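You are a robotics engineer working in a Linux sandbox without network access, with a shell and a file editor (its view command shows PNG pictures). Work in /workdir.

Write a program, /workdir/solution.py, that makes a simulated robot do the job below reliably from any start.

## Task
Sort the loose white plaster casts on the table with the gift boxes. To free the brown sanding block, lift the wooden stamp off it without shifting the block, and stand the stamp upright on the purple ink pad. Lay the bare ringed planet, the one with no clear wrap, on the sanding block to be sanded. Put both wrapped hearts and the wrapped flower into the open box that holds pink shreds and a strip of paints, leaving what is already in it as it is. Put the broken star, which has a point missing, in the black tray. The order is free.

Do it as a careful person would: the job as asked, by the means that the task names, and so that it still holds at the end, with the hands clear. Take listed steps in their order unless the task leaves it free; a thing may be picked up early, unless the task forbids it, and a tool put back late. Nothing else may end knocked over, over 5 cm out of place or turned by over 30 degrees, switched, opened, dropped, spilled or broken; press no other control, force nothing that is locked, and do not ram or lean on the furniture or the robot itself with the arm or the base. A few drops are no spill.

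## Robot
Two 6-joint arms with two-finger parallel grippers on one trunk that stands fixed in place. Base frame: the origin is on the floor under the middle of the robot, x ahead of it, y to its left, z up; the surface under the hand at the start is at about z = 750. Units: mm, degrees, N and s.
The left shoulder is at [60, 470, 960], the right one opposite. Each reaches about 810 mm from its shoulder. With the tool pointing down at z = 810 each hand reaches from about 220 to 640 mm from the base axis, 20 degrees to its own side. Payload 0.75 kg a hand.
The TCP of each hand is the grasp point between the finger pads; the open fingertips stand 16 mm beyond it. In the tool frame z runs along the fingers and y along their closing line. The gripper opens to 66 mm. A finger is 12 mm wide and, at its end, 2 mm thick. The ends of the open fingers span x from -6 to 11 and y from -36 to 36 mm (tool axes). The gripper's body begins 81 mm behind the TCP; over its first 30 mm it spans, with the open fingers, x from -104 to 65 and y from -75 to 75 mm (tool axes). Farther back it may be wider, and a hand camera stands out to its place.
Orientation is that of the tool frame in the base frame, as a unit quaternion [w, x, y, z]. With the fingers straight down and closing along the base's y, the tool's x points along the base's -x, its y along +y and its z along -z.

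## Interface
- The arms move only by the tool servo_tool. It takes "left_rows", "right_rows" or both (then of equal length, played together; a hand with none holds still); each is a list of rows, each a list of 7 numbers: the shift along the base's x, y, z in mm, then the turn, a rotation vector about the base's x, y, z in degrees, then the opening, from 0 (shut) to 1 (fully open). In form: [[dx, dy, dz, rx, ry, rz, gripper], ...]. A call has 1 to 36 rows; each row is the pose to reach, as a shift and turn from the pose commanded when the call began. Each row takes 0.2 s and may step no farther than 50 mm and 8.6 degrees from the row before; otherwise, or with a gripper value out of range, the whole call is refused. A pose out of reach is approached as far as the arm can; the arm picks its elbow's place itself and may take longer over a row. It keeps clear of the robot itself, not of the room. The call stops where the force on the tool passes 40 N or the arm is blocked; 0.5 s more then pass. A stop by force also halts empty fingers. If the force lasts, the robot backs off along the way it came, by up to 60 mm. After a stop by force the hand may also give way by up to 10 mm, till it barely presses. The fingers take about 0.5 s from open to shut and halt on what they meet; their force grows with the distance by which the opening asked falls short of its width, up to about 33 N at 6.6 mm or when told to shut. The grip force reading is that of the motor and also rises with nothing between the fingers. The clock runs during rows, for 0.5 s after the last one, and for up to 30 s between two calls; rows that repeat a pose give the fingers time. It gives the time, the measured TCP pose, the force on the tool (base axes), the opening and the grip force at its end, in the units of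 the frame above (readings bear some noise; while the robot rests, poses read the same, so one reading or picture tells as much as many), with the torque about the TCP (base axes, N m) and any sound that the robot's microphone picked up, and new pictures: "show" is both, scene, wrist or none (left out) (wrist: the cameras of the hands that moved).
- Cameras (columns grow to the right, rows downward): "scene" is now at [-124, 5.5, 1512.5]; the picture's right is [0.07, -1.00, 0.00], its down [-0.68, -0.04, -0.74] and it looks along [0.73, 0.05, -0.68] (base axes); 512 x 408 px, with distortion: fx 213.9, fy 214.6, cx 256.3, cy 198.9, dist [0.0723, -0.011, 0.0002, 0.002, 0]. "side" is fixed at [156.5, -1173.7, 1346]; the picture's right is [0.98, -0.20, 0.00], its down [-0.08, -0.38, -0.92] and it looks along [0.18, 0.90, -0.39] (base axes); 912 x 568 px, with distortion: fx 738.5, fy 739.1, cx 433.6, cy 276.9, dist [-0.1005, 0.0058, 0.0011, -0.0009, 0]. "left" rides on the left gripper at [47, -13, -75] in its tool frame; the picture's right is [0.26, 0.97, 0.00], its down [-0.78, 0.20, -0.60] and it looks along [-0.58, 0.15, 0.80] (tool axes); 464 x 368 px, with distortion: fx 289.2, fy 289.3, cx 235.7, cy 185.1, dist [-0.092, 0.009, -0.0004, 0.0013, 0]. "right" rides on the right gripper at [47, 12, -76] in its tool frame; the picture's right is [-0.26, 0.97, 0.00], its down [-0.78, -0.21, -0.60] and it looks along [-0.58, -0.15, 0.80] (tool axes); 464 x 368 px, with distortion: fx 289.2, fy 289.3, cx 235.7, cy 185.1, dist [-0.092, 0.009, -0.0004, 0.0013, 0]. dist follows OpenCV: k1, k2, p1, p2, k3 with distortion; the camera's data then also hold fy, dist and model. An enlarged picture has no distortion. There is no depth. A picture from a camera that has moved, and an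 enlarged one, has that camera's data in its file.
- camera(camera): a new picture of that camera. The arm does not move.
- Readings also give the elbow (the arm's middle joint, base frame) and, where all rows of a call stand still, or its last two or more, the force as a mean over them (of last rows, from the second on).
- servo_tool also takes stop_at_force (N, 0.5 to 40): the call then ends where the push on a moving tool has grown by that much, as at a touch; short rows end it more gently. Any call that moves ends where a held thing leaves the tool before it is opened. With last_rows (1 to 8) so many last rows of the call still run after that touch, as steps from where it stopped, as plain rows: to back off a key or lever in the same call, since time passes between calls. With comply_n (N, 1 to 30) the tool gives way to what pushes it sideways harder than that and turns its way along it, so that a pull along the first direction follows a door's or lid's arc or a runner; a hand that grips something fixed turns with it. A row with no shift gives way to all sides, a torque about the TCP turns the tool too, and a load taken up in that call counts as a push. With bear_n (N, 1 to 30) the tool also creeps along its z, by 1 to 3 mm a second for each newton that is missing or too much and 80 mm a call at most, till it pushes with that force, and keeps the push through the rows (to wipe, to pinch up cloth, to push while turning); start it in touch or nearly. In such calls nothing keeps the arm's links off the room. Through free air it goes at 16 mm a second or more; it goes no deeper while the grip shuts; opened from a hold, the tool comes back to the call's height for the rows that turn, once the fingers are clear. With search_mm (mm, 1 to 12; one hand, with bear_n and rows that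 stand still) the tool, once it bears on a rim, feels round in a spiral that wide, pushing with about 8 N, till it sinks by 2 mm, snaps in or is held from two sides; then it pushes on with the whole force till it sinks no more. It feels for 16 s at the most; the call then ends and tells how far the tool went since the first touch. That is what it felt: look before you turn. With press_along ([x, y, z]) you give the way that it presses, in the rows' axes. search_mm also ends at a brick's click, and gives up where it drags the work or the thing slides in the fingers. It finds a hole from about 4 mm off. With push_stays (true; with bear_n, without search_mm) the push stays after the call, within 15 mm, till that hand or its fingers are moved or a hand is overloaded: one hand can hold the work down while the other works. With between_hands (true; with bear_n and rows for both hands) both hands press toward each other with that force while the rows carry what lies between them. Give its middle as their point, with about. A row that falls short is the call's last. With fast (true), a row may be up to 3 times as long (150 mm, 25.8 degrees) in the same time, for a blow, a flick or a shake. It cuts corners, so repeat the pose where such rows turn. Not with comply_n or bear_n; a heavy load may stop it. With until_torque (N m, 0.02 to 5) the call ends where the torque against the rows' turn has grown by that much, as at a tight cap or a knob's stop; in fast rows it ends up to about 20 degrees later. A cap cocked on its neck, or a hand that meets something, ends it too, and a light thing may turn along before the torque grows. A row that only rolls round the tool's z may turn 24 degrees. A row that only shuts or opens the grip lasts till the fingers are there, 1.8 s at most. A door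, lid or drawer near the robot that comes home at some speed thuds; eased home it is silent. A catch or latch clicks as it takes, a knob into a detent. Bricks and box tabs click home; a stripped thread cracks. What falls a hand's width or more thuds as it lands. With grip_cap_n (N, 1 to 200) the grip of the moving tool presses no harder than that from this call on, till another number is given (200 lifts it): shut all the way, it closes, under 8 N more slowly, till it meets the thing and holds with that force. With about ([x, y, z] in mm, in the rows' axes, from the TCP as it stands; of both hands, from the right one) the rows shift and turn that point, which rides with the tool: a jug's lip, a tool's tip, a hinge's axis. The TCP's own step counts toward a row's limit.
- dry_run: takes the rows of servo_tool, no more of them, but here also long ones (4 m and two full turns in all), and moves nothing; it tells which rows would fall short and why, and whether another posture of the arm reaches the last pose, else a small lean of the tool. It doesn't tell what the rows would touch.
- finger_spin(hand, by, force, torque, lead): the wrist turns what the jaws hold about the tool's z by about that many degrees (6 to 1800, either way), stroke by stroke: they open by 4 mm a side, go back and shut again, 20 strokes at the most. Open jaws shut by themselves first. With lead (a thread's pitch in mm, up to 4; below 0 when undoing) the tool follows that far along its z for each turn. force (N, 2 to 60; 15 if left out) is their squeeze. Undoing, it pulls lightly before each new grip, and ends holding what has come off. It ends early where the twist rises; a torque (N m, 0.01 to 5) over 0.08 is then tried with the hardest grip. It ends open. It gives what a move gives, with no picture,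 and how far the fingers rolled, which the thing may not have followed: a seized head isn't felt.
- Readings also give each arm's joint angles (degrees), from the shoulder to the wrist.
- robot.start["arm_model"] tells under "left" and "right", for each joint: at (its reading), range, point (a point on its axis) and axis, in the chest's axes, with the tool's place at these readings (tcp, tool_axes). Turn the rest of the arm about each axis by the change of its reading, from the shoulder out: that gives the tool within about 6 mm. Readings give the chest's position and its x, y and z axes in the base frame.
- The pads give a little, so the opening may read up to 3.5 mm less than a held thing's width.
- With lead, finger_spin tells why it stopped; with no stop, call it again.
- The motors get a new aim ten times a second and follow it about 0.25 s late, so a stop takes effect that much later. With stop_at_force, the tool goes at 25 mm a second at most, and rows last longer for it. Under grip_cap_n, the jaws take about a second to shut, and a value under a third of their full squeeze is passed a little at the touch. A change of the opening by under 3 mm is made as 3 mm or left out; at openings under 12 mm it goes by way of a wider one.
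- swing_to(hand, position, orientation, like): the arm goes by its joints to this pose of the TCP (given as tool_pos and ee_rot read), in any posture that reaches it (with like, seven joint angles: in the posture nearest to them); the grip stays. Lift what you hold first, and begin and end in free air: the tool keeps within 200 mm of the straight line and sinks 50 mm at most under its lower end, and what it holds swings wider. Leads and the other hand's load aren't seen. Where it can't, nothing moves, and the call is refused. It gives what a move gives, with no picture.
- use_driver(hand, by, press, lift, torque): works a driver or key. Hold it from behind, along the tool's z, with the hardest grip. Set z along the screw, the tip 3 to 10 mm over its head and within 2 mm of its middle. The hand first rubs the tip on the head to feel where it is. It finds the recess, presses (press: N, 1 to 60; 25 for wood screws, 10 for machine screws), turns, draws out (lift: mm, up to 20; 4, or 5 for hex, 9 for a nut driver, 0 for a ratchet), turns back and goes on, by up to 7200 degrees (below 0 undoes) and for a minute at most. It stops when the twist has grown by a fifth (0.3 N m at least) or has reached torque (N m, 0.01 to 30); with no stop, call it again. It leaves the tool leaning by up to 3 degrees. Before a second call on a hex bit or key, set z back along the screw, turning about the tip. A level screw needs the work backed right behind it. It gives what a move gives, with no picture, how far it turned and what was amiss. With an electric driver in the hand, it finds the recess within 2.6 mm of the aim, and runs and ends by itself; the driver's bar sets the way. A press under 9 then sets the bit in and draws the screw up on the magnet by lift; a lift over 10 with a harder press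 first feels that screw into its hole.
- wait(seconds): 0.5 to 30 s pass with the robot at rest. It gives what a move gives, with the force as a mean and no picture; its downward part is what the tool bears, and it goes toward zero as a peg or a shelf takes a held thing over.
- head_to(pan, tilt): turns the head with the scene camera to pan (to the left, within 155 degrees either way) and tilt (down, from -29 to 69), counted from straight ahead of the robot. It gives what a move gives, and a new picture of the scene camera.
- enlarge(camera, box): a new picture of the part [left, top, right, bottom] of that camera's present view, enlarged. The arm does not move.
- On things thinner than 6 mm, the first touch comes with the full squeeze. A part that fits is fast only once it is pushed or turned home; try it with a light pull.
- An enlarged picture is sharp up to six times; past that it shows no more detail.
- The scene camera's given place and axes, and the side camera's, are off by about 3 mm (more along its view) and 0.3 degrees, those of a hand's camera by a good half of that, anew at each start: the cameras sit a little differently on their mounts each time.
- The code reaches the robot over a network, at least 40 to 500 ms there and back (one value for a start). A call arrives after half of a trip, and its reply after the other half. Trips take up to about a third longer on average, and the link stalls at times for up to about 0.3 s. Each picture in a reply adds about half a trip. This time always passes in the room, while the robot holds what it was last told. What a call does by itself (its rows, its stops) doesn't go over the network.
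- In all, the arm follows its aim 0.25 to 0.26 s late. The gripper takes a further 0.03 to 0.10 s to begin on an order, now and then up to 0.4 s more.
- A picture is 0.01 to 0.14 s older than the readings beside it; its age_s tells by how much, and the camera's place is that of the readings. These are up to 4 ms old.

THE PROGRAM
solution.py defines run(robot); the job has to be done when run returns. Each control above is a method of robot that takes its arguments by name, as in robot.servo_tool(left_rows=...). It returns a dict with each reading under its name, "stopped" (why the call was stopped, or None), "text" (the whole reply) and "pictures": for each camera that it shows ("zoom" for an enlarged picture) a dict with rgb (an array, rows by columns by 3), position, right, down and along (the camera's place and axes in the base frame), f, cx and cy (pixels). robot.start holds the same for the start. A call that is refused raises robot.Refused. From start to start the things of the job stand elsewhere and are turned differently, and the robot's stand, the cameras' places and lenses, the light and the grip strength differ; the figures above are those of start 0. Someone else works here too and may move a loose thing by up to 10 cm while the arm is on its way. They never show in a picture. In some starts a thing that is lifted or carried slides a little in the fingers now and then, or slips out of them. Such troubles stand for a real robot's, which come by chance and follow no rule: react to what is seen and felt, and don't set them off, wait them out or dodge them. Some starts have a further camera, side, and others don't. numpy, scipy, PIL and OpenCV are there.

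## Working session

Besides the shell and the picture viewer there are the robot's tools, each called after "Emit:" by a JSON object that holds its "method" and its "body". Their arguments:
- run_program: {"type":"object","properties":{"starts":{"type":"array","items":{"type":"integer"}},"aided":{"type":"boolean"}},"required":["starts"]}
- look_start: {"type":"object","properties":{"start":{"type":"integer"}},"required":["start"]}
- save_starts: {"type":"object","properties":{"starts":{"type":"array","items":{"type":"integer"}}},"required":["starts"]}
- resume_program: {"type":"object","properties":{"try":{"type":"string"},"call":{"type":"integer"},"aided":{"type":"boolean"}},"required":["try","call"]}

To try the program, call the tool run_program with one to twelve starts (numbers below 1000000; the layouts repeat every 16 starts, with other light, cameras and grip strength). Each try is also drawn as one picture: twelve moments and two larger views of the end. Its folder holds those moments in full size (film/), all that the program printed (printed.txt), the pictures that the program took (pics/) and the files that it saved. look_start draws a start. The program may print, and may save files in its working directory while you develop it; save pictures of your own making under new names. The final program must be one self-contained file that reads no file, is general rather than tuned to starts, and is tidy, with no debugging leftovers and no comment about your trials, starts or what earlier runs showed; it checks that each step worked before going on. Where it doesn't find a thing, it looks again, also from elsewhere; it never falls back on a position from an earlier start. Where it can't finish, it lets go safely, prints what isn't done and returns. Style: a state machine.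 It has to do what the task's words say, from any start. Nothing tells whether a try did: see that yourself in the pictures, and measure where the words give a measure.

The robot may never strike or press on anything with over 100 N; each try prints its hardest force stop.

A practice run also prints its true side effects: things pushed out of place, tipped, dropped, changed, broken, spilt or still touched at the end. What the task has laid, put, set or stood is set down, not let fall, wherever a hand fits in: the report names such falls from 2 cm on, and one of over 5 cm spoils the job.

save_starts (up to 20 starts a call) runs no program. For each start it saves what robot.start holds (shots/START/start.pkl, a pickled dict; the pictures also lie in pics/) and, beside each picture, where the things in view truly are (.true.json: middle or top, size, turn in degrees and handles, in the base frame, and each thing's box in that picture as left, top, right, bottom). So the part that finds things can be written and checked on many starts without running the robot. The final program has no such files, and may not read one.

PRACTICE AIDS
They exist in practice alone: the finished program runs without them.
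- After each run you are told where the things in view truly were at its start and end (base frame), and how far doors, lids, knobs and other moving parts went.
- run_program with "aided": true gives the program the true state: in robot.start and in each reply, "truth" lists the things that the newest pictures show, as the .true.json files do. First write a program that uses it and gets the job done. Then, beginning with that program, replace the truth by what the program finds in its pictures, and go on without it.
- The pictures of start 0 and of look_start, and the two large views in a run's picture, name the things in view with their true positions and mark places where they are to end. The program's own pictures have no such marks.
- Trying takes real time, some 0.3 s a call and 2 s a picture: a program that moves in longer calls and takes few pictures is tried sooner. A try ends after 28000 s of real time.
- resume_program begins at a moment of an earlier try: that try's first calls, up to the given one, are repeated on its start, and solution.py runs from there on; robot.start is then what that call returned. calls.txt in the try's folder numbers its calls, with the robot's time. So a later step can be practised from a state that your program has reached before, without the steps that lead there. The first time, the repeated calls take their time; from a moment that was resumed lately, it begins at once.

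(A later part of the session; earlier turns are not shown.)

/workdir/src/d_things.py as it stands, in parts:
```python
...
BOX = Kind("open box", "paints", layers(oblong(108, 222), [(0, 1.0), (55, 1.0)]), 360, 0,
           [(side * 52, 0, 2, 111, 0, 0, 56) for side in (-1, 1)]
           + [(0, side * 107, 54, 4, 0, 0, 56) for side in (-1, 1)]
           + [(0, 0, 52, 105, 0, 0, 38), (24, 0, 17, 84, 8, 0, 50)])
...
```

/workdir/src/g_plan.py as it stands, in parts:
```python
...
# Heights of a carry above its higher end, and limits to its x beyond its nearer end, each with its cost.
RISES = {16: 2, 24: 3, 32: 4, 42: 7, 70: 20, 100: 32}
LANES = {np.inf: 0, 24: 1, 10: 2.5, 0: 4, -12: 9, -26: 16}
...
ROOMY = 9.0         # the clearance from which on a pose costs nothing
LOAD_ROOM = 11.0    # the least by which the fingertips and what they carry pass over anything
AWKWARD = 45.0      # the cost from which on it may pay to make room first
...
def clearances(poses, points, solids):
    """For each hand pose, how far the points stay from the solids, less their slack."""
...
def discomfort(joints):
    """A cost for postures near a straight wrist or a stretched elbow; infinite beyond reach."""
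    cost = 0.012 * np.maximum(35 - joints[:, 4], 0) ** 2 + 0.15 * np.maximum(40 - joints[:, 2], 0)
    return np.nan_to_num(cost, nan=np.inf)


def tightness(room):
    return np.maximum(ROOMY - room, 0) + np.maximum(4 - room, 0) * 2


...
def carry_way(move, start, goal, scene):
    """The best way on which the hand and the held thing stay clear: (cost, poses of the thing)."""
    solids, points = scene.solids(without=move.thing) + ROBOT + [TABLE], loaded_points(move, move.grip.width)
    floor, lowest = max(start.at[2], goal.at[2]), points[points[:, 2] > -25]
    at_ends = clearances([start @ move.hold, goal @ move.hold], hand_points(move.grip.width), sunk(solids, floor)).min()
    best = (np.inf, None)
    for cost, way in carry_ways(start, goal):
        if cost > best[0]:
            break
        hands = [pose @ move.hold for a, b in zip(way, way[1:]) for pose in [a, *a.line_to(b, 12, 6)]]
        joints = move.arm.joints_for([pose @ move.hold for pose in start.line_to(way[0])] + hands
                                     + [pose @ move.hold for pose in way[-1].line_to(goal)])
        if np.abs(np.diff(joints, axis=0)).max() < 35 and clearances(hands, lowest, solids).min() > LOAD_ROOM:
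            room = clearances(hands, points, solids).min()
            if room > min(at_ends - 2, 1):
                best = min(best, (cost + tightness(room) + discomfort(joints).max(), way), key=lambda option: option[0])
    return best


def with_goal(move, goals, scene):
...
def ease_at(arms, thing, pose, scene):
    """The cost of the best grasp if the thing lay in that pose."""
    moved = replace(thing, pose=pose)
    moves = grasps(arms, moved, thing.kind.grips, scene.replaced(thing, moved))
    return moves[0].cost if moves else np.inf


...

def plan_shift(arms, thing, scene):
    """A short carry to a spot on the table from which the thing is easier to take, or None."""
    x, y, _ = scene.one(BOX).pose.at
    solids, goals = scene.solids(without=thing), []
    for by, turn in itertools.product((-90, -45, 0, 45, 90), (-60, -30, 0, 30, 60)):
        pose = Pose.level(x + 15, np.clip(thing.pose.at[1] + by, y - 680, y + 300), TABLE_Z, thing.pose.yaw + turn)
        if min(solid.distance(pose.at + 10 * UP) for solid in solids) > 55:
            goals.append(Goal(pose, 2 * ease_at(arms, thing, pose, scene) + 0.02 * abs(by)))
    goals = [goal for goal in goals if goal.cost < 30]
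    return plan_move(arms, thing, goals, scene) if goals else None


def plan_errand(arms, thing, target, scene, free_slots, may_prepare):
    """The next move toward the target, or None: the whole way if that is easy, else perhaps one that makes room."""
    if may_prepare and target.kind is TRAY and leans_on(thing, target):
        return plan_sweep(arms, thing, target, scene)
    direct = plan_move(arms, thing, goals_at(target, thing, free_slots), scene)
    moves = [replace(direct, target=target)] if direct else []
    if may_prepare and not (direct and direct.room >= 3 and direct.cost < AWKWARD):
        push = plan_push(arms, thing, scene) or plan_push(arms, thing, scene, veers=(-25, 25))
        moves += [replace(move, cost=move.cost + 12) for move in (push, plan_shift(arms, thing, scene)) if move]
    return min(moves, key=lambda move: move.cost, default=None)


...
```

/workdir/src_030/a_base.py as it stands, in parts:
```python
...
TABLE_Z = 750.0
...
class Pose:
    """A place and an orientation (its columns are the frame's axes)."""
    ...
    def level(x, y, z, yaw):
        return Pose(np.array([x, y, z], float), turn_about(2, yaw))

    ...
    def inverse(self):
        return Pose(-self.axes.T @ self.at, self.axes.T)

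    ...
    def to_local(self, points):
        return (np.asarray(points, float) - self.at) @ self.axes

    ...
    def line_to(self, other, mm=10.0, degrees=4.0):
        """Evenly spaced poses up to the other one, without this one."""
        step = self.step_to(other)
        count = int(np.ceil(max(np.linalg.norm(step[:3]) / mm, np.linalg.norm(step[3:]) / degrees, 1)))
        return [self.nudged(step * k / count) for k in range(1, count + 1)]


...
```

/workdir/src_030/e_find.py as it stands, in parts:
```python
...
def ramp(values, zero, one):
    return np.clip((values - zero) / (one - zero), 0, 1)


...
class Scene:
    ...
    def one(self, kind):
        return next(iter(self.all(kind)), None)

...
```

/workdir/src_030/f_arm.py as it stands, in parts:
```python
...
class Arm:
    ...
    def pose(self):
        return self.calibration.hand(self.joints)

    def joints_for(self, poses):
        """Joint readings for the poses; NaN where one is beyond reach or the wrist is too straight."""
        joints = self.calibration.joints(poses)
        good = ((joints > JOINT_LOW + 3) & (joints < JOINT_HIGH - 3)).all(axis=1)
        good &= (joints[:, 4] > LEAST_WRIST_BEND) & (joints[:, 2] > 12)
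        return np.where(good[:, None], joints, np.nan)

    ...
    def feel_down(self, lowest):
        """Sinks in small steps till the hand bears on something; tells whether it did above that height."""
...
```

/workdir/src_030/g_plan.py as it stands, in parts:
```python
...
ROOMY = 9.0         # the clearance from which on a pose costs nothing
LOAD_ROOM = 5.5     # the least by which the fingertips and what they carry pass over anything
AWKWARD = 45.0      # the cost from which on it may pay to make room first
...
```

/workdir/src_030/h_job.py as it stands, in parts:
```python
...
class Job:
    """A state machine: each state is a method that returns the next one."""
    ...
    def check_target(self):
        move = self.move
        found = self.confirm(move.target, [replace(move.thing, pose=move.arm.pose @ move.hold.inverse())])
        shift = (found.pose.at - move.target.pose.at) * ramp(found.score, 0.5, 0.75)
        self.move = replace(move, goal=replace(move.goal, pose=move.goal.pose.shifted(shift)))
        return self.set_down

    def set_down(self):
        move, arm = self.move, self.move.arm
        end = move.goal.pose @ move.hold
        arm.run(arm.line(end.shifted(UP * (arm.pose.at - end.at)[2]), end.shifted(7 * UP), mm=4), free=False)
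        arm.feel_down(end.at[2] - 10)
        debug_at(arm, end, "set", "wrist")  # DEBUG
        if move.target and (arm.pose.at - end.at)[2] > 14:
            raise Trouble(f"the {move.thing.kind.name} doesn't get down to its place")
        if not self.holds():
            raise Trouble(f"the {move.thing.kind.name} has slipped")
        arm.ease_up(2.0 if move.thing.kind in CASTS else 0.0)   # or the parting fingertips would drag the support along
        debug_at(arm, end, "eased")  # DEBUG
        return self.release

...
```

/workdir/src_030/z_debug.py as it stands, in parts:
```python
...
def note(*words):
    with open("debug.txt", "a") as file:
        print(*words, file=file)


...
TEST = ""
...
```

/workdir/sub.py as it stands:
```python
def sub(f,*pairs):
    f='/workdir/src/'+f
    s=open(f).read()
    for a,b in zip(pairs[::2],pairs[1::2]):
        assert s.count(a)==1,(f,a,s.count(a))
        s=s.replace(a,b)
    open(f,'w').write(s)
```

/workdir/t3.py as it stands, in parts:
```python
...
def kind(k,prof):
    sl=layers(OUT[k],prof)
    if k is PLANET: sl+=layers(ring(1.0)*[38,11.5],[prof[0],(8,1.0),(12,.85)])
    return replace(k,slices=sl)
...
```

```bash
cd /workdir; cat > /tmp/e.py <<'E'
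from sub import sub
sub('g_plan.py','LOAD_ROOM = 11.0    # the least by which the fingertips and what they carry pass over anything',
 'LOAD_ROOM = 5.5     # the least by which the fingertips and what they carry pass over anything',
 'RISES = {16: 2, 24: 3, 32: 4, 42: 7, 70: 20, 100: 32}','RISES = {16: 1, 24: 1.5, 32: 2, 37: 3.5, 42: 6, 70: 24, 100: 36}',
 '''        if np.abs(np.diff(joints, axis=0)).max() < 35 and clearances(hands, lowest, solids).min() > LOAD_ROOM:
            room = clearances(hands, points, solids).min()
            if room > min(at_ends - 2, 1):
                best = min(best, (cost + tightness(room) + discomfort(joints).max(), way), key=lambda option: option[0])
''','''        below = clearances(hands, lowest, solids).min()
        if np.abs(np.diff(joints, axis=0)).max() < 35 and below > LOAD_ROOM:
            room = clearances(hands, points, solids).min()
            cost += tightness(room) + 2.5 * max(ROOMY + 1 - below, 0) + discomfort(joints).max()
            if room > min(at_ends - 2, 1) and cost < best[0]:
                best = cost, way
''')
E
PYTHONPATH=. python3 /tmp/e.py; python3 build.py; (python3 t45.py 0 1 2 3 4 5 6 7 > /tmp/a1.txt 2>&1 &  python3 t45.py 8 9 10 11 12 13 14 15 > /tmp/a2.txt 2>&1; wait); cat /tmp/a1.txt /tmp/a2.txt | cut -c1-170
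```

```text
1888 lines
0 box [332. 229.] 49s LEFT [] 
   heartS l y-145 l-16 q5=64 room10 t-10 up32 bk46,0 g63.0 cost32 tip9 hand10 low10 xout-13 xin-21 q5min36
   lower l y43 l36 q5=27 room21 t-50 up32 bk51,0 g-63.0 cost37 tip0 hand16 low11 xout-17 xin-17 q5min21
   PRE heart l y-34 l32 q5=23 room17 t-30 up16 bk0,0 gNone cost26 tip0 hand16 low16 xout15 xin15 q5min20
   heart l y-152 l-4 q5=24 room12 t-10 up32 bk33,0 g0.0 cost19 tip9 hand10 low10 xout-19 xin-19 q5min28
1 box [382.  79.] 21s LEFT [] 
   heartS r y-142 l-16 q5=36 room10 t-80 up32 bk49,0 g-63.0 cost39 tip0 hand10 low11 xout-17 xin-17 q5min41
   lower l y176 l-4 q5=29 room10 t0 up32 bk15,0 g63.0 cost18 tip9 hand13 low10 xout-18 xin-21 q5min30
   heart l y-39 l20 q5=11 room5 t50 up32 bk10,0 g0.0 cost33 tip0 hand15 low10 xout-13 xin-19 q5min24
2 box [332. 179.] 41s LEFT [] 
   heartS l y-135 l-20 q5=82 room9 t-20 up32 bk44,0 g63.0 cost33 tip0 hand9 low10 xout-13 xin-21 q5min44
   lower l y-155 l-8 q5=18 room14 t-20 up32 bk37,0 g-63.0 cost31 tip0 hand6 low10 xout-17 xin-17 q5min33
   PRE heart l y-43 l28 q5=15 room5 t-30 up16 bk0,0 gNone cost40 tip0 hand11 low11 xout-7 xin-7 q5min13
   heart l y-154 l-8 q5=20 room16 t-10 up32 bk23,0 g0.0 cost20 tip9 hand11 low10 xout-15 xin-19 q5min26
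3 box [382.  29.] 19s LEFT [] 
   heartS r y41 l24 q5=19 room8 t-20 up32 bk46,0 g63.0 cost41 tip0 hand12 low10 xout-13 xin-21 q5min26
   lower l y-139 l-8 q5=33 room13 t-50 up32 bk34,0 g-63.0 cost25 tip9 hand12 low11 xout-17 xin-17 q5min36
   heart l y157 l-4 q5=38 room10 t50 up32 bk32,0 g0.0 cost31 tip9 hand13 low11 xout-19 xin-19 q5min44
4 box [382.  79.] 24s LEFT [] 
   heartS r y-141 l-16 q5=36 room9 t-90 up32 bk51,0 g-63.0 cost36 tip0 hand9 low11 xout-17 xin-17 q5min41
   lower l y-157 l-12 q5=23 room12 t-10 up32 bk28,0 g63.0 cost23 tip9 hand7 low10 xout-17 xin-21 q5min26
   heart l y-137 l-4 q5=37 room10 t-30 up32 bk29,0 g0.0 cost17 tip9 hand9 low10 xout-19 xin-19 q5min39
5 box [282.  79.] 42s LEFT [] 
   heartS r y-147 l-16 q5=30 room10 t-10 up32 bk46,0 g63.0 cost37 tip0 hand11 low9 xout-13 xin-21 q5min37
   lower l y79 l12 q5=30 room15 t-80 up32 bk22,0 g-63.0 cost25 tip9 hand10 low12 xout-17 xin-17 q5min42
   PRE heart l y-53 l36 q5=24 room15 t-30 up16 bk0,0 gNone cost50 tip0 hand3 low16 xout15 xin15 q5min21
   heart l y-164 l0 q5=28 room9 t140 up32 bk33,0 g0.0 cost32 tip9 hand3 low10 xout-19 xin-19 q5min36
6 box [282. 179.] 89s LEFT [] 
   heartS l y-136 l-24 q5=81 room10 t-20 up32 bk46,0 g63.0 cost33 tip0 hand12 low10 xout-13 xin-21 q5min46
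   PRE lower l y86 l36 q5=40 room8 t0 up16 bk0,0 gNone cost28 tip0 hand8 low16 xout15 xin15 q5min42
   PRE lower l y86 l36 q5=45 room9 t0 up16 bk0,0 gNone cost26 tip0 hand9 low16 xout15 xin15 q5min47
   PRE lower l y86 l36 q5=45 room9 t0 up16 bk0,0 gNone cost26 tip0 hand9 low16 xout15 xin15 q5min47
   PRE lower l y86 l36 q5=45 room9 t0 up16 bk0,0 gNone cost26 tip0 hand9 low16 xout15 xin15 q5min47
   PRE lower l y86 l36 q5=45 room9 t0 up16 bk0,0 gNone cost26 tip0 hand9 low16 xout15 xin15 q5min47
   lower l y-94 l-28 q5=38 room3 t-100 up32 bk31,0 g-63.0 cost48 tip0 hand1 low10 xout-17 xin-17 q5min36
   heart l y-124 l16 q5=31 room3 t-50 up37 bk0,0 g0.0 cost42 tip18 hand4 low10 xout-17 xin-19 q5min28
7 box [382.  79.] 59s LEFT [] 
   heartS r y55 l24 q5=24 room7 t-10 up32 bk39,0 g-63.0 cost41 tip0 hand10 low10 xout-13 xin-17 q5min29
   PRE lower l y122 l-36 q5=25 room18 t0 up16 bk0,0 gNone cost23 tip0 hand16 low16 xout15 xin15 q5min26
   lower l y-178 l-4 q5=30 room14 t0 up32 bk12,0 g63.0 cost17 tip9 hand11 low9 xout-17 xin-21 q5min32
   PRE heart l y-48 l40 q5=21 room21 t0 up16 bk0,0 gNone cost29 tip0 hand16 low13 xout15 xin15 q5min20
   heart l y-140 l-4 q5=35 room10 t-10 up32 bk33,0 g0.0 cost29 tip9 hand12 low12 xout-19 xin-19 q5min37
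8 box [432. 129.] 25s LEFT [] 
   heartS r y42 l28 q5=28 room10 t10 up32 bk42,0 g-63.0 cost37 tip0 hand9 low9 xout-13 xin-17 q5min32
   lower l y-156 l-12 q5=27 room10 t-10 up32 bk44,0 g63.0 cost24 tip0 hand5 low12 xout-20 xin-21 q5min37
   heart l y-138 l0 q5=41 room11 t-30 up37 bk11,0 g0.0 cost18 tip18 hand15 low10 xout-14 xin-19 q5min30
9 box [432.  79.] 37s LEFT [] 
   heartS r y45 l28 q5=22 room10 t0 up32 bk39,0 g-63.0 cost37 tip0 hand11 low11 xout-13 xin-17 q5min26
   lower l y-148 l-8 q5=35 room11 t-30 up32 bk21,0 g63.0 cost18 tip9 hand10 low9 xout-17 xin-21 q5min30
   PRE heart l y130 l-24 q5=16 room9 t-30 up16 bk0,0 gNone cost31 tip0 hand12 low16 xout15 xin15 q5min19
   heart l y-161 l-8 q5=37 room6 t0 up32 bk23,0 g0.0 cost18 tip9 hand10 low10 xout-14 xin-19 q5min38
10 box [382. 179.] 27s LEFT [] 
   heartS r y-135 l-20 q5=42 room9 t0 up32 bk39,0 g-63.0 cost34 tip0 hand9 low10 xout-13 xin-17 q5min47
   lower l y-126 l-28 q5=23 room9 t-40 up32 bk20,0 g63.0 cost24 tip0 hand13 low10 xout-18 xin-21 q5min31
   heart l y-129 l-28 q5=30 room12 t-30 up32 bk45,0 g0.0 cost36 tip0 hand10 low10 xout-19 xin-19 q5min38
11 box [332. 129.] 38s LEFT [] 
   heartS r y-139 l-20 q5=32 room10 t10 up32 bk52,0 g-63.0 cost41 tip0 hand7 low10 xout-17 xin-17 q5min38
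   lower l y-81 l-8 q5=32 room9 t-90 up32 bk0,0 g63.0 cost19 tip9 hand9 low10 xout-18 xin-21 q5min23
   heart l y-95 l8 q5=29 room11 t90 up32 bk0,0 g0.0 cost21 tip9 hand7 low10 xout-9 xin-19 q5min27
12 box [282. 129.] 64s LEFT [] 
   heartS l y-148 l-16 q5=82 room10 t-10 up32 bk46,0 g63.0 cost36 tip0 hand11 low10 xout-13 xin-21 q5min47
   lower l y-116 l-12 q5=25 room10 t-70 up32 bk13,0 g-63.0 cost25 tip9 hand13 low11 xout-17 xin-17 q5min38
   PRE heart l y119 l-32 q5=24 room16 t0 up16 bk0,0 gNone cost29 tip0 hand16 low16 xout15 xin15 q5min22
   heart l y-54 l12 q5=13 room10 t40 up32 bk23,0 g0.0 cost28 tip9 hand8 low10 xout-14 xin-19 q5min21
13 box [382. 179.] 56s LEFT [] 
   heartS r y-135 l-24 q5=35 room10 t0 up32 bk41,0 g-63.0 cost34 tip0 hand11 low9 xout-13 xin-17 q5min40
   lower l y71 l12 q5=33 room13 t-60 up32 bk0,0 g63.0 cost17 tip9 hand12 low10 xout-17 xin-21 q5min35
   PRE heart l y132 l-36 q5=24 room17 t0 up16 bk0,0 gNone cost25 tip0 hand16 low15 xout15 xin15 q5min23
   heart l y-140 l-4 q5=31 room9 t-10 up32 bk33,0 g0.0 cost30 tip9 hand11 low12 xout-19 xin-19 q5min32
14 box [282. 229.] 67s LEFT [] 
   heartS l y-136 l-24 q5=71 room10 t-20 up32 bk46,0 g63.0 cost33 tip0 hand12 low10 xout-13 xin-21 q5min41
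   PRE lower l y-108 l-32 q5=32 room10 t0 up16 bk0,0 gNone cost23 tip0 hand10 low16 xout15 xin15 q5min34
   lower l y72 l12 q5=20 room9 t-80 up32 bk31,0 g-63.0 cost36 tip0 hand3 low11 xout-17 xin-17 q5min37
   heart l y-108 l-12 q5=24 room14 t-60 up32 bk14,0 g0.0 cost22 tip9 hand8 low9 xout-14 xin-19 q5min36
15 box [382. 179.] 59s LEFT [] 
   heartS r y55 l28 q5=28 room10 t-10 up32 bk39,0 g-63.0 cost39 tip0 hand11 low10 xout-13 xin-17 q5min33
   lower l y-151 l0 q5=33 room9 t-20 up32 bk17,0 g63.0 cost18 tip9 hand9 low12 xout-19 xin-21 q5min34
   PRE heart l y132 l-36 q5=24 room18 t0 up16 bk0,0 gNone cost25 tip0 hand16 low13 xout15 xin15 q5min24
   heart l y-140 l-4 q5=31 room10 t-10 up32 bk33,0 g0.0 cost29 tip9 hand12 low12 xout-19 xin-19 q5min32
```

```bash
cd /workdir; cat > /tmp/e.py <<'E'
from sub import sub
sub('g_plan.py','''        joints = move.arm.joints_for([pose @ move.hold for pose in start.line_to(way[0])] + hands
                                     + [pose @ move.hold for pose in way[-1].line_to(goal)])
        below = clearances(hands, lowest, solids).min()
        if np.abs(np.diff(joints, axis=0)).max() < 35 and below > LOAD_ROOM:
            room = clearances(hands, points, solids).min()
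            cost += tightness(room) + 2.5 * max(ROOMY + 1 - below, 0) + discomfort(joints).max()
            if room > min(at_ends - 2, 1) and cost < best[0]:
''','''        joints = move.arm.joints_for([pose @ move.hold for pose in start.line_to(way[0])] + hands
                                     + [pose @ move.hold for pose in way[-1].line_to(goal)])
        cost += discomfort(joints).max()
        if np.abs(np.diff(joints, axis=0)).max() < 35 and cost < best[0]:
            below = clearances(hands, lowest, solids).min()
            room = clearances(hands, points, solids).min() if below > LOAD_ROOM else -np.inf
            cost += tightness(room) + 2.5 * max(ROOMY + 1 - below, 0)
            if room > min(at_ends - 2, 1) and cost < best[0]:
''',
'def plan_shift(arms, thing, scene):\n    """A short carry to a spot on the table from which the thing is easier to take, or None."""',
'def plan_shift(arms, thing, scene, most):\n    """A short carry to a spot on the table from which it costs less than `most` to take the thing, or None."""',
'if goal.cost < 30]','if goal.cost < 2 * most]',
'''        moves += [replace(move, cost=move.cost + 12) for move in (push, plan_shift(arms, thing, scene)) if move]
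''','''        shift = plan_shift(arms, thing, scene, min(ease_at(arms, thing, thing.pose, scene) - 2, 15) if direct else 15)
        moves += [replace(move, cost=move.cost + 12) for move in (push, shift) if move]
''')
sub('h_job.py','''        shift = (found.pose.at - move.target.pose.at) * ramp(found.score, 0.5, 0.75)
''','''        shift = (found.pose.at - move.target.pose.at) * ramp(found.score, 0.5, 0.75) * (move.target.kind is not BOX)
''','''        arm.feel_down(end.at[2] - 10)
''','''        debug_truth(self, "low")  # DEBUG
        arm.feel_down(end.at[2] - 10)
        debug_truth(self, "set")  # DEBUG
''')
E
PYTHONPATH=. python3 /tmp/e.py; cat >> src/z_debug.py <<'E'


if "box" in TEST:
    plain_errands = Job.errands
    Job.errands = lambda job: [(t, g) for t, g in plain_errands(job) if g.kind is BOX]


def debug_truth(job, when):
    move = job.move
    if "box" not in TEST or move.goal.slot is None:
        return
    truth = job.robot.camera(camera="scene").get("truth", []) + job.robot.camera(camera=move.arm.side).get("truth", [])
    box = next(t for t in truth if t["name"] == "sample box")
    frame = Pose.level(*box["top"][:2], TABLE_Z, box["yaw"] + 90)
    mine = job.scene.one(BOX).pose
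    thought = mine.to_local((move.arm.pose @ move.hold.inverse()).at)
    casts = [t for t in truth if t["name"].endswith(move.thing.kind.name) and "centre" in t]
    cast = min(casts, key=lambda t: np.linalg.norm(frame.to_local(np.array(t["centre"]))[:2] - thought[:2]), default=None)
    true = np.r_[frame.to_local(np.array(cast["centre"]))[:2], cast["foot_top_z"][0] - TABLE_Z] if cast else thought * np.nan
    pots = {t["name"][:4]: frame.to_local(np.array(t["centre"])) for t in truth if "pot lid" in t["name"]}
    note("  TRUTH", when, "thought", thought, "err", true - thought, "tilt", cast and cast.get("tilt"), "box off", (frame.at - mine.at)[:2], "pots x", np.array([p[0] for p in pots.values()]), "z", np.array([p[2] for p in pots.values()]))
E
python3 build.py box
```

```text
1913 lines
```

Emit:
{"method": "run_program", "body": {"starts": [145,143,6,8,3], "aided": true}}

```text
start 145: the program ran to its end; ended at 390 s after 177 calls; force stops 0; side effects: none; picture: runs/034_start145/film.png
truly, at the start (base frame, mm): stamp middle [414.0, -270.0, 820.0], turned -90.0 degrees; ink pad middle [410.0, -176.0, 757.0], turned 0.0 degrees; wrapped plaster heart middle [389.0, 250.0, 760.0], turned 93.0 degrees; sample box top [382.0, 79.0, 753.0], turned -88.0 degrees; wrapped plaster flower middle [398.0, 396.0, 760.0], turned 115.0 degrees; wrapped plaster heart middle [413.0, -90.0, 793.0], turned -90.0 degrees; plaster planet middle [415.0, -350.0, 761.0], turned 0.0 degrees; sanding block middle [415.0, -270.0, 766.0], turned -90.0 degrees; broken plaster star middle [393.0, -463.0, 759.0], turned -129.0 degrees; black tray top [530.0, -420.0, 754.0], turned -89.0 degrees; sample box tuck flap middle [476.0, 82.0, 928.0], turned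 to 59.0 degrees (shut 0.0, open 90.0); sample box lid middle [456.0, 81.0, 855.0], turned to 115.0 degrees (shut 0.0, open 150.0); orange paint pot lid middle [409.0, 38.0, 797.0], turned to -0.0 degrees (shut 0.0, open 160.0); green paint pot lid middle [409.0, 66.0, 797.0], turned to -0.0 degrees (shut 0.0, open 160.0); pink paint pot lid middle [410.0, 9.0, 797.0], turned to -0.0 degrees (shut 0.0, open 160.0); yellow paint pot lid middle [408.0, 95.0, 797.0], turned to -0.0 degrees (shut 0.0, open 160.0)
truly, at the end (base frame, mm): stamp middle [414.0, -270.0, 820.0], turned -90.0 degrees; ink pad middle [410.0, -176.0, 757.0], turned 0.0 degrees; wrapped plaster heart middle [367.0, 89.0, 800.0], turned 92.0 degrees; sample box top [379.0, 78.0, 753.0], turned -89.0 degrees; wrapped plaster flower middle [344.0, 138.0, 791.0], turned 95.0 degrees; wrapped plaster heart middle [356.0, 12.0, 798.0], turned -79.0 degrees; plaster planet middle [415.0, -350.0, 761.0], turned 0.0 degrees; sanding block middle [415.0, -270.0, 766.0], turned -90.0 degrees; broken plaster star middle [393.0, -463.0, 759.0], turned -129.0 degrees; black tray top [530.0, -420.0, 754.0], turned -89.0 degrees; gift box lid middle [573.0, 485.0, 965.0], turned to -0.0 degrees (shut 0.0, open 150.0); gift box middle [573.0, 501.0, 948.0], turned -1.0 degrees; gift box lid middle [592.0, 402.0, 965.0], turned to -0.0 degrees (shut 0.0, open 150.0); gift box lid middle [592.0, 498.0, 909.0], turned to -0.0 degrees (shut 0.0, open 150.0); gift box middle [592.0, 386.0, 948.0], turned 180.0 degrees; gift box middle [592.0, 514.0, 892.0], turned 1.0 degrees
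truly, parts that move: sample box tuck flap turns from 0 (shut) to 90 (open) degrees: 59 at the start, 59 to 59 on the way, 59 at the end; sample box lid turns from 0 (shut) to 150 (open) degrees: 115 at the start, 115 to 121 on the way, 121 at the end; orange paint pot lid turns from 0 (shut) to 160 (open) degrees: -0 at the start, -0 to -0 on the way, -0 at the end; green paint pot lid turns from 0 (shut) to 160 (open) degrees: -0 at the start, -0 to -0 on the way, -0 at the end; pink paint pot lid turns from 0 (shut) to 160 (open) degrees: -0 at the start, -0 to -0 on the way, -0 at the end; yellow paint pot lid turns from 0 (shut) to 160 (open) degrees: -0 at the start, -0 to -0 on the way, -0 at the end; gift box lid turns from 0 (shut) to 150 (open) degrees: -0 at the start, -0 to -0 on the way, -0 at the end; gift box lid turns from 0 (shut) to 150 (open) degrees: -0 at the start, -0 to -0 on the way, -0 at the end
Trouble in 'descend': the left arm can't follow a straight line there
Done.

start 143: the program ran to its end; ended at 390 s after 194 calls; force stops 0; side effects: none; picture: runs/034_start143/film.png
truly, at the start (base frame, mm): stamp middle [414.0, -170.0, 820.0], turned -90.0 degrees; ink pad middle [410.0, -76.0, 757.0], turned 0.0 degrees; wrapped plaster heart middle [413.0, 340.0, 760.0], turned -90.0 degrees; sample box top [382.0, 179.0, 753.0], turned -88.0 degrees; wrapped plaster flower middle [389.0, 441.0, 760.0], turned 91.0 degrees; wrapped plaster heart middle [413.0, 10.0, 793.0], turned -90.0 degrees; plaster planet middle [415.0, -250.0, 761.0], turned 0.0 degrees; sanding block middle [415.0, -170.0, 766.0], turned -90.0 degrees; broken plaster star middle [430.0, -327.0, 759.0], turned 4.0 degrees; black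 tray top [530.0, -320.0, 754.0], turned -89.0 degrees; sample box tuck flap middle [476.0, 182.0, 928.0], turned to 59.0 degrees (shut 0.0, open 90.0); gift box lid middle [596.0, -134.0, 909.0], turned to -0.0 degrees (shut 0.0, open 150.0); gift box middle [597.0, -118.0, 892.0], turned -2.0 degrees; sponge middle [415.0, 10.0, 767.0]; gift box lid middle [602.0, -92.0, 853.0], turned to -0.0 degrees (shut 0.0, open 150.0); sample box lid middle [456.0, 181.0, 855.0], turned to 115.0 degrees (shut 0.0, open 150.0)
truly, at the end (base frame, mm): stamp middle [414.0, -170.0, 820.0], turned -90.0 degrees; ink pad middle [410.0, -76.0, 757.0], turned 0.0 degrees; wrapped plaster heart middle [359.0, 187.0, 799.0], turned -106.0 degrees; wrapped plaster flower middle [347.0, 238.0, 792.0], turned 85.0 degrees; wrapped plaster heart middle [360.0, 116.0, 798.0], turned -69.0 degrees; plaster planet middle [415.0, -250.0, 761.0], turned 0.0 degrees; sanding block middle [415.0, -170.0, 766.0], turned -90.0 degrees; broken plaster star middle [430.0, -327.0, 759.0], turned 4.0 degrees; black tray top [530.0, -320.0, 754.0], turned -89.0 degrees; gift box lid middle [573.0, 585.0, 965.0], turned to -0.0 degrees (shut 0.0, open 150.0); gift box lid middle [592.0, 502.0, 965.0], turned to -0.0 degrees (shut 0.0, open 150.0); gift box middle [573.0, 601.0, 948.0], turned -1.0 degrees; gift box middle [592.0, 486.0, 948.0], turned 180.0 degrees; gift box lid middle [600.0, 479.0, 909.0], turned to -0.0 degrees (shut 0.0, open 150.0); gift box lid middle [593.0, 598.0, 909.0], turned to -0.0 degrees (shut 0.0, open 150.0); gift box middle [599.0, 495.0, 892.0], turned 2.0 degrees
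truly, parts that move: sample box tuck flap turns from 0 (shut) to 90 (open) degrees: 59 at the start, 59 to 59 on the way, 59 at the end; gift box lid turns from 0 (shut) to 150 (open) degrees: -0 at the start, -0 to -0 on the way, -0 at the end; gift box lid turns from 0 (shut) to 150 (open) degrees: -0 at the start, -0 to -0 on the way, -0 at the end; sample box lid turns from 0 (shut) to 150 (open) degrees: 115 at the start, 115 to 115 on the way, 115 at the end; gift box lid turns from 0 (shut) to 150 (open) degrees: -0 at the start, -0 to -0 on the way, -0 at the end; gift box lid turns from 0 (shut) to 150 (open) degrees: -0 at the start, -0 to -0 on the way, -0 at the end; gift box lid turns from 0 (shut) to 150 (open) degrees: -0 at the start, -0 to -0 on the way, -0 at the end; gift box lid turns from 0 (shut) to 150 (open) degrees: -0 at the start, -0 to -0 on the way, -0 at the end
Trouble in 'aim': the heart isn't where it was
Trouble in 'grip': the fingers missed the flower
Done.

start 6: the program ran to its end; ended at 340 s after 185 calls; force stops 0; side effects: none; picture: runs/034_start6/film.png
truly, at the start (base frame, mm): stamp middle [314.0, -170.0, 820.0], turned -90.0 degrees; ink pad middle [310.0, -76.0, 757.0], turned 0.0 degrees; wrapped plaster heart middle [270.0, 340.0, 760.0], turned 93.0 degrees; sample box top [282.0, 179.0, 753.0], turned -88.0 degrees; wrapped plaster flower middle [298.0, 546.0, 760.0], turned 88.0 degrees; wrapped plaster heart middle [313.0, 10.0, 793.0], turned -90.0 degrees; plaster planet middle [315.0, -250.0, 761.0], turned 0.0 degrees; sanding block middle [315.0, -170.0, 766.0], turned -90.0 degrees; broken plaster star middle [294.0, -348.0, 759.0], turned 143.0 degrees; black tray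 top [469.0, -330.0, 754.0], turned 91.0 degrees; sample box tuck flap middle [376.0, 182.0, 928.0], turned to 59.0 degrees (shut 0.0, open 90.0); gift box lid middle [496.0, -134.0, 909.0], turned to -0.0 degrees (shut 0.0, open 150.0); gift box middle [497.0, -118.0, 892.0], turned -2.0 degrees; gift box lid middle [503.0, 144.0, 965.0], turned to -0.0 degrees (shut 0.0, open 150.0); gift box lid middle [512.0, 231.0, 965.0], turned to -0.0 degrees (shut 0.0, open 150.0); sample box lid middle [356.0, 181.0, 855.0], turned to 115.0 degrees (shut 0.0, open 150.0)
truly, at the end (base frame, mm): stamp middle [314.0, -170.0, 820.0], turned -90.0 degrees; ink pad middle [310.0, -76.0, 757.0], turned 0.0 degrees; wrapped plaster heart middle [274.0, 157.0, 796.0], turned 30.0 degrees; sample box top [284.0, 176.0, 753.0], turned -88.0 degrees; wrapped plaster flower middle [265.0, 108.0, 798.0], turned -2.0 degrees; wrapped plaster heart middle [261.0, 237.0, 800.0], turned -105.0 degrees; plaster planet middle [315.0, -250.0, 761.0], turned 0.0 degrees; sanding block middle [315.0, -170.0, 766.0], turned -90.0 degrees; broken plaster star middle [294.0, -348.0, 759.0], turned 143.0 degrees; black tray top [469.0, -330.0, 754.0], turned 91.0 degrees; gift box lid middle [473.0, 585.0, 965.0], turned to -0.0 degrees (shut 0.0, open 150.0); gift box lid middle [492.0, 502.0, 965.0], turned to -0.0 degrees (shut 0.0, open 150.0); gift box middle [473.0, 601.0, 948.0], turned -1.0 degrees; gift box middle [492.0, 486.0, 948.0], turned 180.0 degrees; gift box lid middle [500.0, 479.0, 909.0], turned to -0.0 degrees (shut 0.0, open 150.0); gift box lid middle [493.0, 598.0, 909.0], turned to -0.0 degrees (shut 0.0, open 150.0)
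truly, parts that move: sample box tuck flap turns from 0 (shut) to 90 (open) degrees: 59 at the start, 59 to 59 on the way, 59 at the end; gift box lid turns from 0 (shut) to 150 (open) degrees: -0 at the start, -0 to -0 on the way, -0 at the end; gift box lid turns from 0 (shut) to 150 (open) degrees: -0 at the start, -0 to -0 on the way, -0 at the end; gift box lid turns from 0 (shut) to 150 (open) degrees: -0 at the start, -0 to -0 on the way, -0 at the end; sample box lid turns from 0 (shut) to 150 (open) degrees: 115 at the start, 115 to 115 on the way, 115 at the end; gift box lid turns from 0 (shut) to 150 (open) degrees: -0 at the start, -0 to -0 on the way, -0 at the end; gift box lid turns from 0 (shut) to 150 (open) degrees: -0 at the start, -0 to -0 on the way, -0 at the end; gift box lid turns from 0 (shut) to 150 (open) degrees: -0 at the start, -0 to -0 on the way, -0 at the end
Done.

start 8: the program ran to its end; ended at 258 s after 149 calls; force stops 0; side effects: none; picture: runs/034_start8/film.png
truly, at the start (base frame, mm): stamp middle [464.0, -220.0, 820.0], turned -90.0 degrees; ink pad middle [460.0, -126.0, 757.0], turned 0.0 degrees; wrapped plaster heart middle [434.0, 344.0, 760.0], turned 175.0 degrees; sample box top [432.0, 129.0, 753.0], turned -88.0 degrees; wrapped plaster flower middle [465.0, 439.0, 760.0], turned -36.0 degrees; wrapped plaster heart middle [463.0, -40.0, 793.0], turned -90.0 degrees; plaster planet middle [465.0, -300.0, 761.0], turned 0.0 degrees; sanding block middle [465.0, -220.0, 766.0], turned -90.0 degrees; broken plaster star middle [461.0, -501.0, 759.0], turned 117.0 degrees; black tray top [580.0, -370.0, 754.0], turned -89.0 degrees; sample box tuck flap middle [526.0, 132.0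, 928.0], turned to 59.0 degrees (shut 0.0, open 90.0); sample box lid middle [506.0, 131.0, 855.0], turned to 115.0 degrees (shut 0.0, open 150.0); orange paint pot lid middle [460.0, 88.0, 797.0], turned to -0.0 degrees (shut 0.0, open 160.0); pink paint pot lid middle [460.0, 59.0, 797.0], turned to -0.0 degrees (shut 0.0, open 160.0); green paint pot lid middle [459.0, 116.0, 797.0], turned to -0.0 degrees (shut 0.0, open 160.0); wrapped plaster star middle [427.0, 70.0, 779.0], turned -52.0 degrees
truly, at the end (base frame, mm): stamp middle [464.0, -220.0, 820.0], turned -90.0 degrees; ink pad middle [460.0, -126.0, 757.0], turned 0.0 degrees; wrapped plaster heart middle [412.0, 122.0, 808.0], turned 143.0 degrees; sample box top [432.0, 127.0, 753.0], turned -88.0 degrees; wrapped plaster flower middle [401.0, 174.0, 794.0], turned -42.0 degrees; wrapped plaster heart middle [411.0, 58.0, 798.0], turned -81.0 degrees; plaster planet middle [465.0, -300.0, 761.0], turned 0.0 degrees; sanding block middle [465.0, -220.0, 766.0], turned -90.0 degrees; broken plaster star middle [461.0, -501.0, 759.0], turned 117.0 degrees; black tray top [580.0, -370.0, 754.0], turned -89.0 degrees; gift box lid middle [623.0, 535.0, 965.0], turned to -0.0 degrees (shut 0.0, open 150.0); gift box middle [623.0, 551.0, 948.0], turned -1.0 degrees; gift box lid middle [642.0, 452.0, 965.0], turned to -0.0 degrees (shut 0.0, open 150.0); gift box middle [642.0, 436.0, 948.0], turned 180.0 degrees; gift box lid middle [642.0, 548.0, 909.0], turned to -0.0 degrees (shut 0.0, open 150.0); card offcut middle [500.0, -500.0, 751.0], turned -90.0 degrees
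truly, parts that move: sample box tuck flap turns from 0 (shut) to 90 (open) degrees: 59 at the start, 59 to 59 on the way, 59 at the end; sample box lid turns from 0 (shut) to 150 (open) degrees: 115 at the start, 115 to 117.7 on the way, 117.7 at the end; orange paint pot lid turns from 0 (shut) to 160 (open) degrees: -0 at the start, -0 to -0 on the way, -0 at the end; pink paint pot lid turns from 0 (shut) to 160 (open) degrees: -0 at the start, -0 to -0 on the way, -0 at the end; green paint pot lid turns from 0 (shut) to 160 (open) degrees: -0 at the start, -0 to -0 on the way, -0 at the end; gift box lid turns from 0 (shut) to 150 (open) degrees: -0 at the start, -0 to -0 on the way, -0 at the end; gift box lid turns from 0 (shut) to 150 (open) degrees: -0 at the start, -0 to -0 on the way, -0 at the end; gift box lid turns from 0 (shut) to 150 (open) degrees: -0 at the start, -0 to -0 on the way, -0 at the end
Trouble in 'carry': the right arm was stopped: stopped in row 6 (right hand): the held thing left the tool; the commanded pose is now the measured one
Done.

start 3: the program ran to its end; ended at 316 s after 182 calls; force stops 0; side effects: none; picture: runs/034_start3/film.png
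truly, at the start (base frame, mm): stamp middle [414.0, -320.0, 820.0], turned -90.0 degrees; ink pad middle [410.0, -226.0, 757.0], turned 0.0 degrees; wrapped plaster heart middle [395.0, 223.0, 760.0], turned -158.0 degrees; sample box top [382.0, 29.0, 753.0], turned -88.0 degrees; wrapped plaster flower middle [402.0, 331.0, 760.0], turned -78.0 degrees; wrapped plaster heart middle [413.0, -140.0, 793.0], turned -90.0 degrees; plaster planet middle [415.0, -400.0, 761.0], turned 0.0 degrees; sanding block middle [415.0, -320.0, 766.0], turned -90.0 degrees; broken plaster star middle [399.0, -502.0, 759.0], turned 21.0 degrees; black tray top [554.0, -472.0, 754.0], turned 165.0 degrees; sample box tuck flap middle [476.0, 32.0, 928.0], turned to 59.0 degrees (shut 0.0, open 90.0); sample box lid middle [456.0, 31.0, 855.0], turned to 115.0 degrees (shut 0.0, open 150.0); orange paint pot lid middle [409.0, -12.0, 797.0], turned to -0.0 degrees (shut 0.0, open 160.0); green paint pot lid middle [409.0, 16.0, 797.0], turned to -0.0 degrees (shut 0.0, open 160.0); pink paint pot lid middle [410.0, -41.0, 797.0], turned to -0.0 degrees (shut 0.0, open 160.0); yellow paint pot lid middle [408.0, 45.0, 797.0], turned to -0.0 degrees (shut 0.0, open 160.0)
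truly, at the end (base frame, mm): stamp middle [414.0, -320.0, 820.0], turned -90.0 degrees; ink pad middle [410.0, -226.0, 757.0], turned 0.0 degrees; wrapped plaster heart middle [361.0, 23.0, 802.0], turned -103.0 degrees; sample box top [385.0, 32.0, 753.0], turned -88.0 degrees; wrapped plaster flower middle [365.0, -41.0, 798.0], turned -138.0 degrees; wrapped plaster heart middle [359.0, 95.0, 799.0], turned -107.0 degrees; plaster planet middle [415.0, -400.0, 761.0], turned 0.0 degrees; sanding block middle [415.0, -320.0, 766.0], turned -90.0 degrees; broken plaster star middle [399.0, -502.0, 759.0], turned 21.0 degrees; black tray top [554.0, -472.0, 754.0], turned 165.0 degrees; gift box lid middle [573.0, 435.0, 965.0], turned to -0.0 degrees (shut 0.0, open 150.0); gift box middle [573.0, 451.0, 948.0], turned -1.0 degrees; gift box lid middle [592.0, 448.0, 909.0], turned to -0.0 degrees (shut 0.0, open 150.0); gift box lid middle [592.0, 352.0, 965.0], turned to -0.0 degrees (shut 0.0, open 150.0); gift box middle [592.0, 464.0, 892.0], turned 1.0 degrees; gift box middle [592.0, 336.0, 948.0], turned 180.0 degrees
truly, parts that move: sample box tuck flap turns from 0 (shut) to 90 (open) degrees: 59 at the start, 59 to 59 on the way, 59 at the end; sample box lid turns from 0 (shut) to 150 (open) degrees: 115 at the start, 115 to 115.5 on the way, 115.5 at the end; orange paint pot lid turns from 0 (shut) to 160 (open) degrees: -0 at the start, -0 to -0 on the way, -0 at the end; green paint pot lid turns from 0 (shut) to 160 (open) degrees: -0 at the start, -0 to -0 on the way, -0 at the end; pink paint pot lid turns from 0 (shut) to 160 (open) degrees: -0 at the start, -0 to -0 on the way, -0 at the end; yellow paint pot lid turns from 0 (shut) to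 160 (open) degrees: -0 at the start, -0 to -0 on the way, -0 at the end; gift box lid turns from 0 (shut) to 150 (open) degrees: -0 at the start, -0 to -0 on the way, -0 at the end; gift box lid turns from 0 (shut) to 150 (open) degrees: -0 at the start, -0 to -0 on the way, -0 at the end
Trouble in 'set_down': the heart doesn't get down to its place
Done.
```

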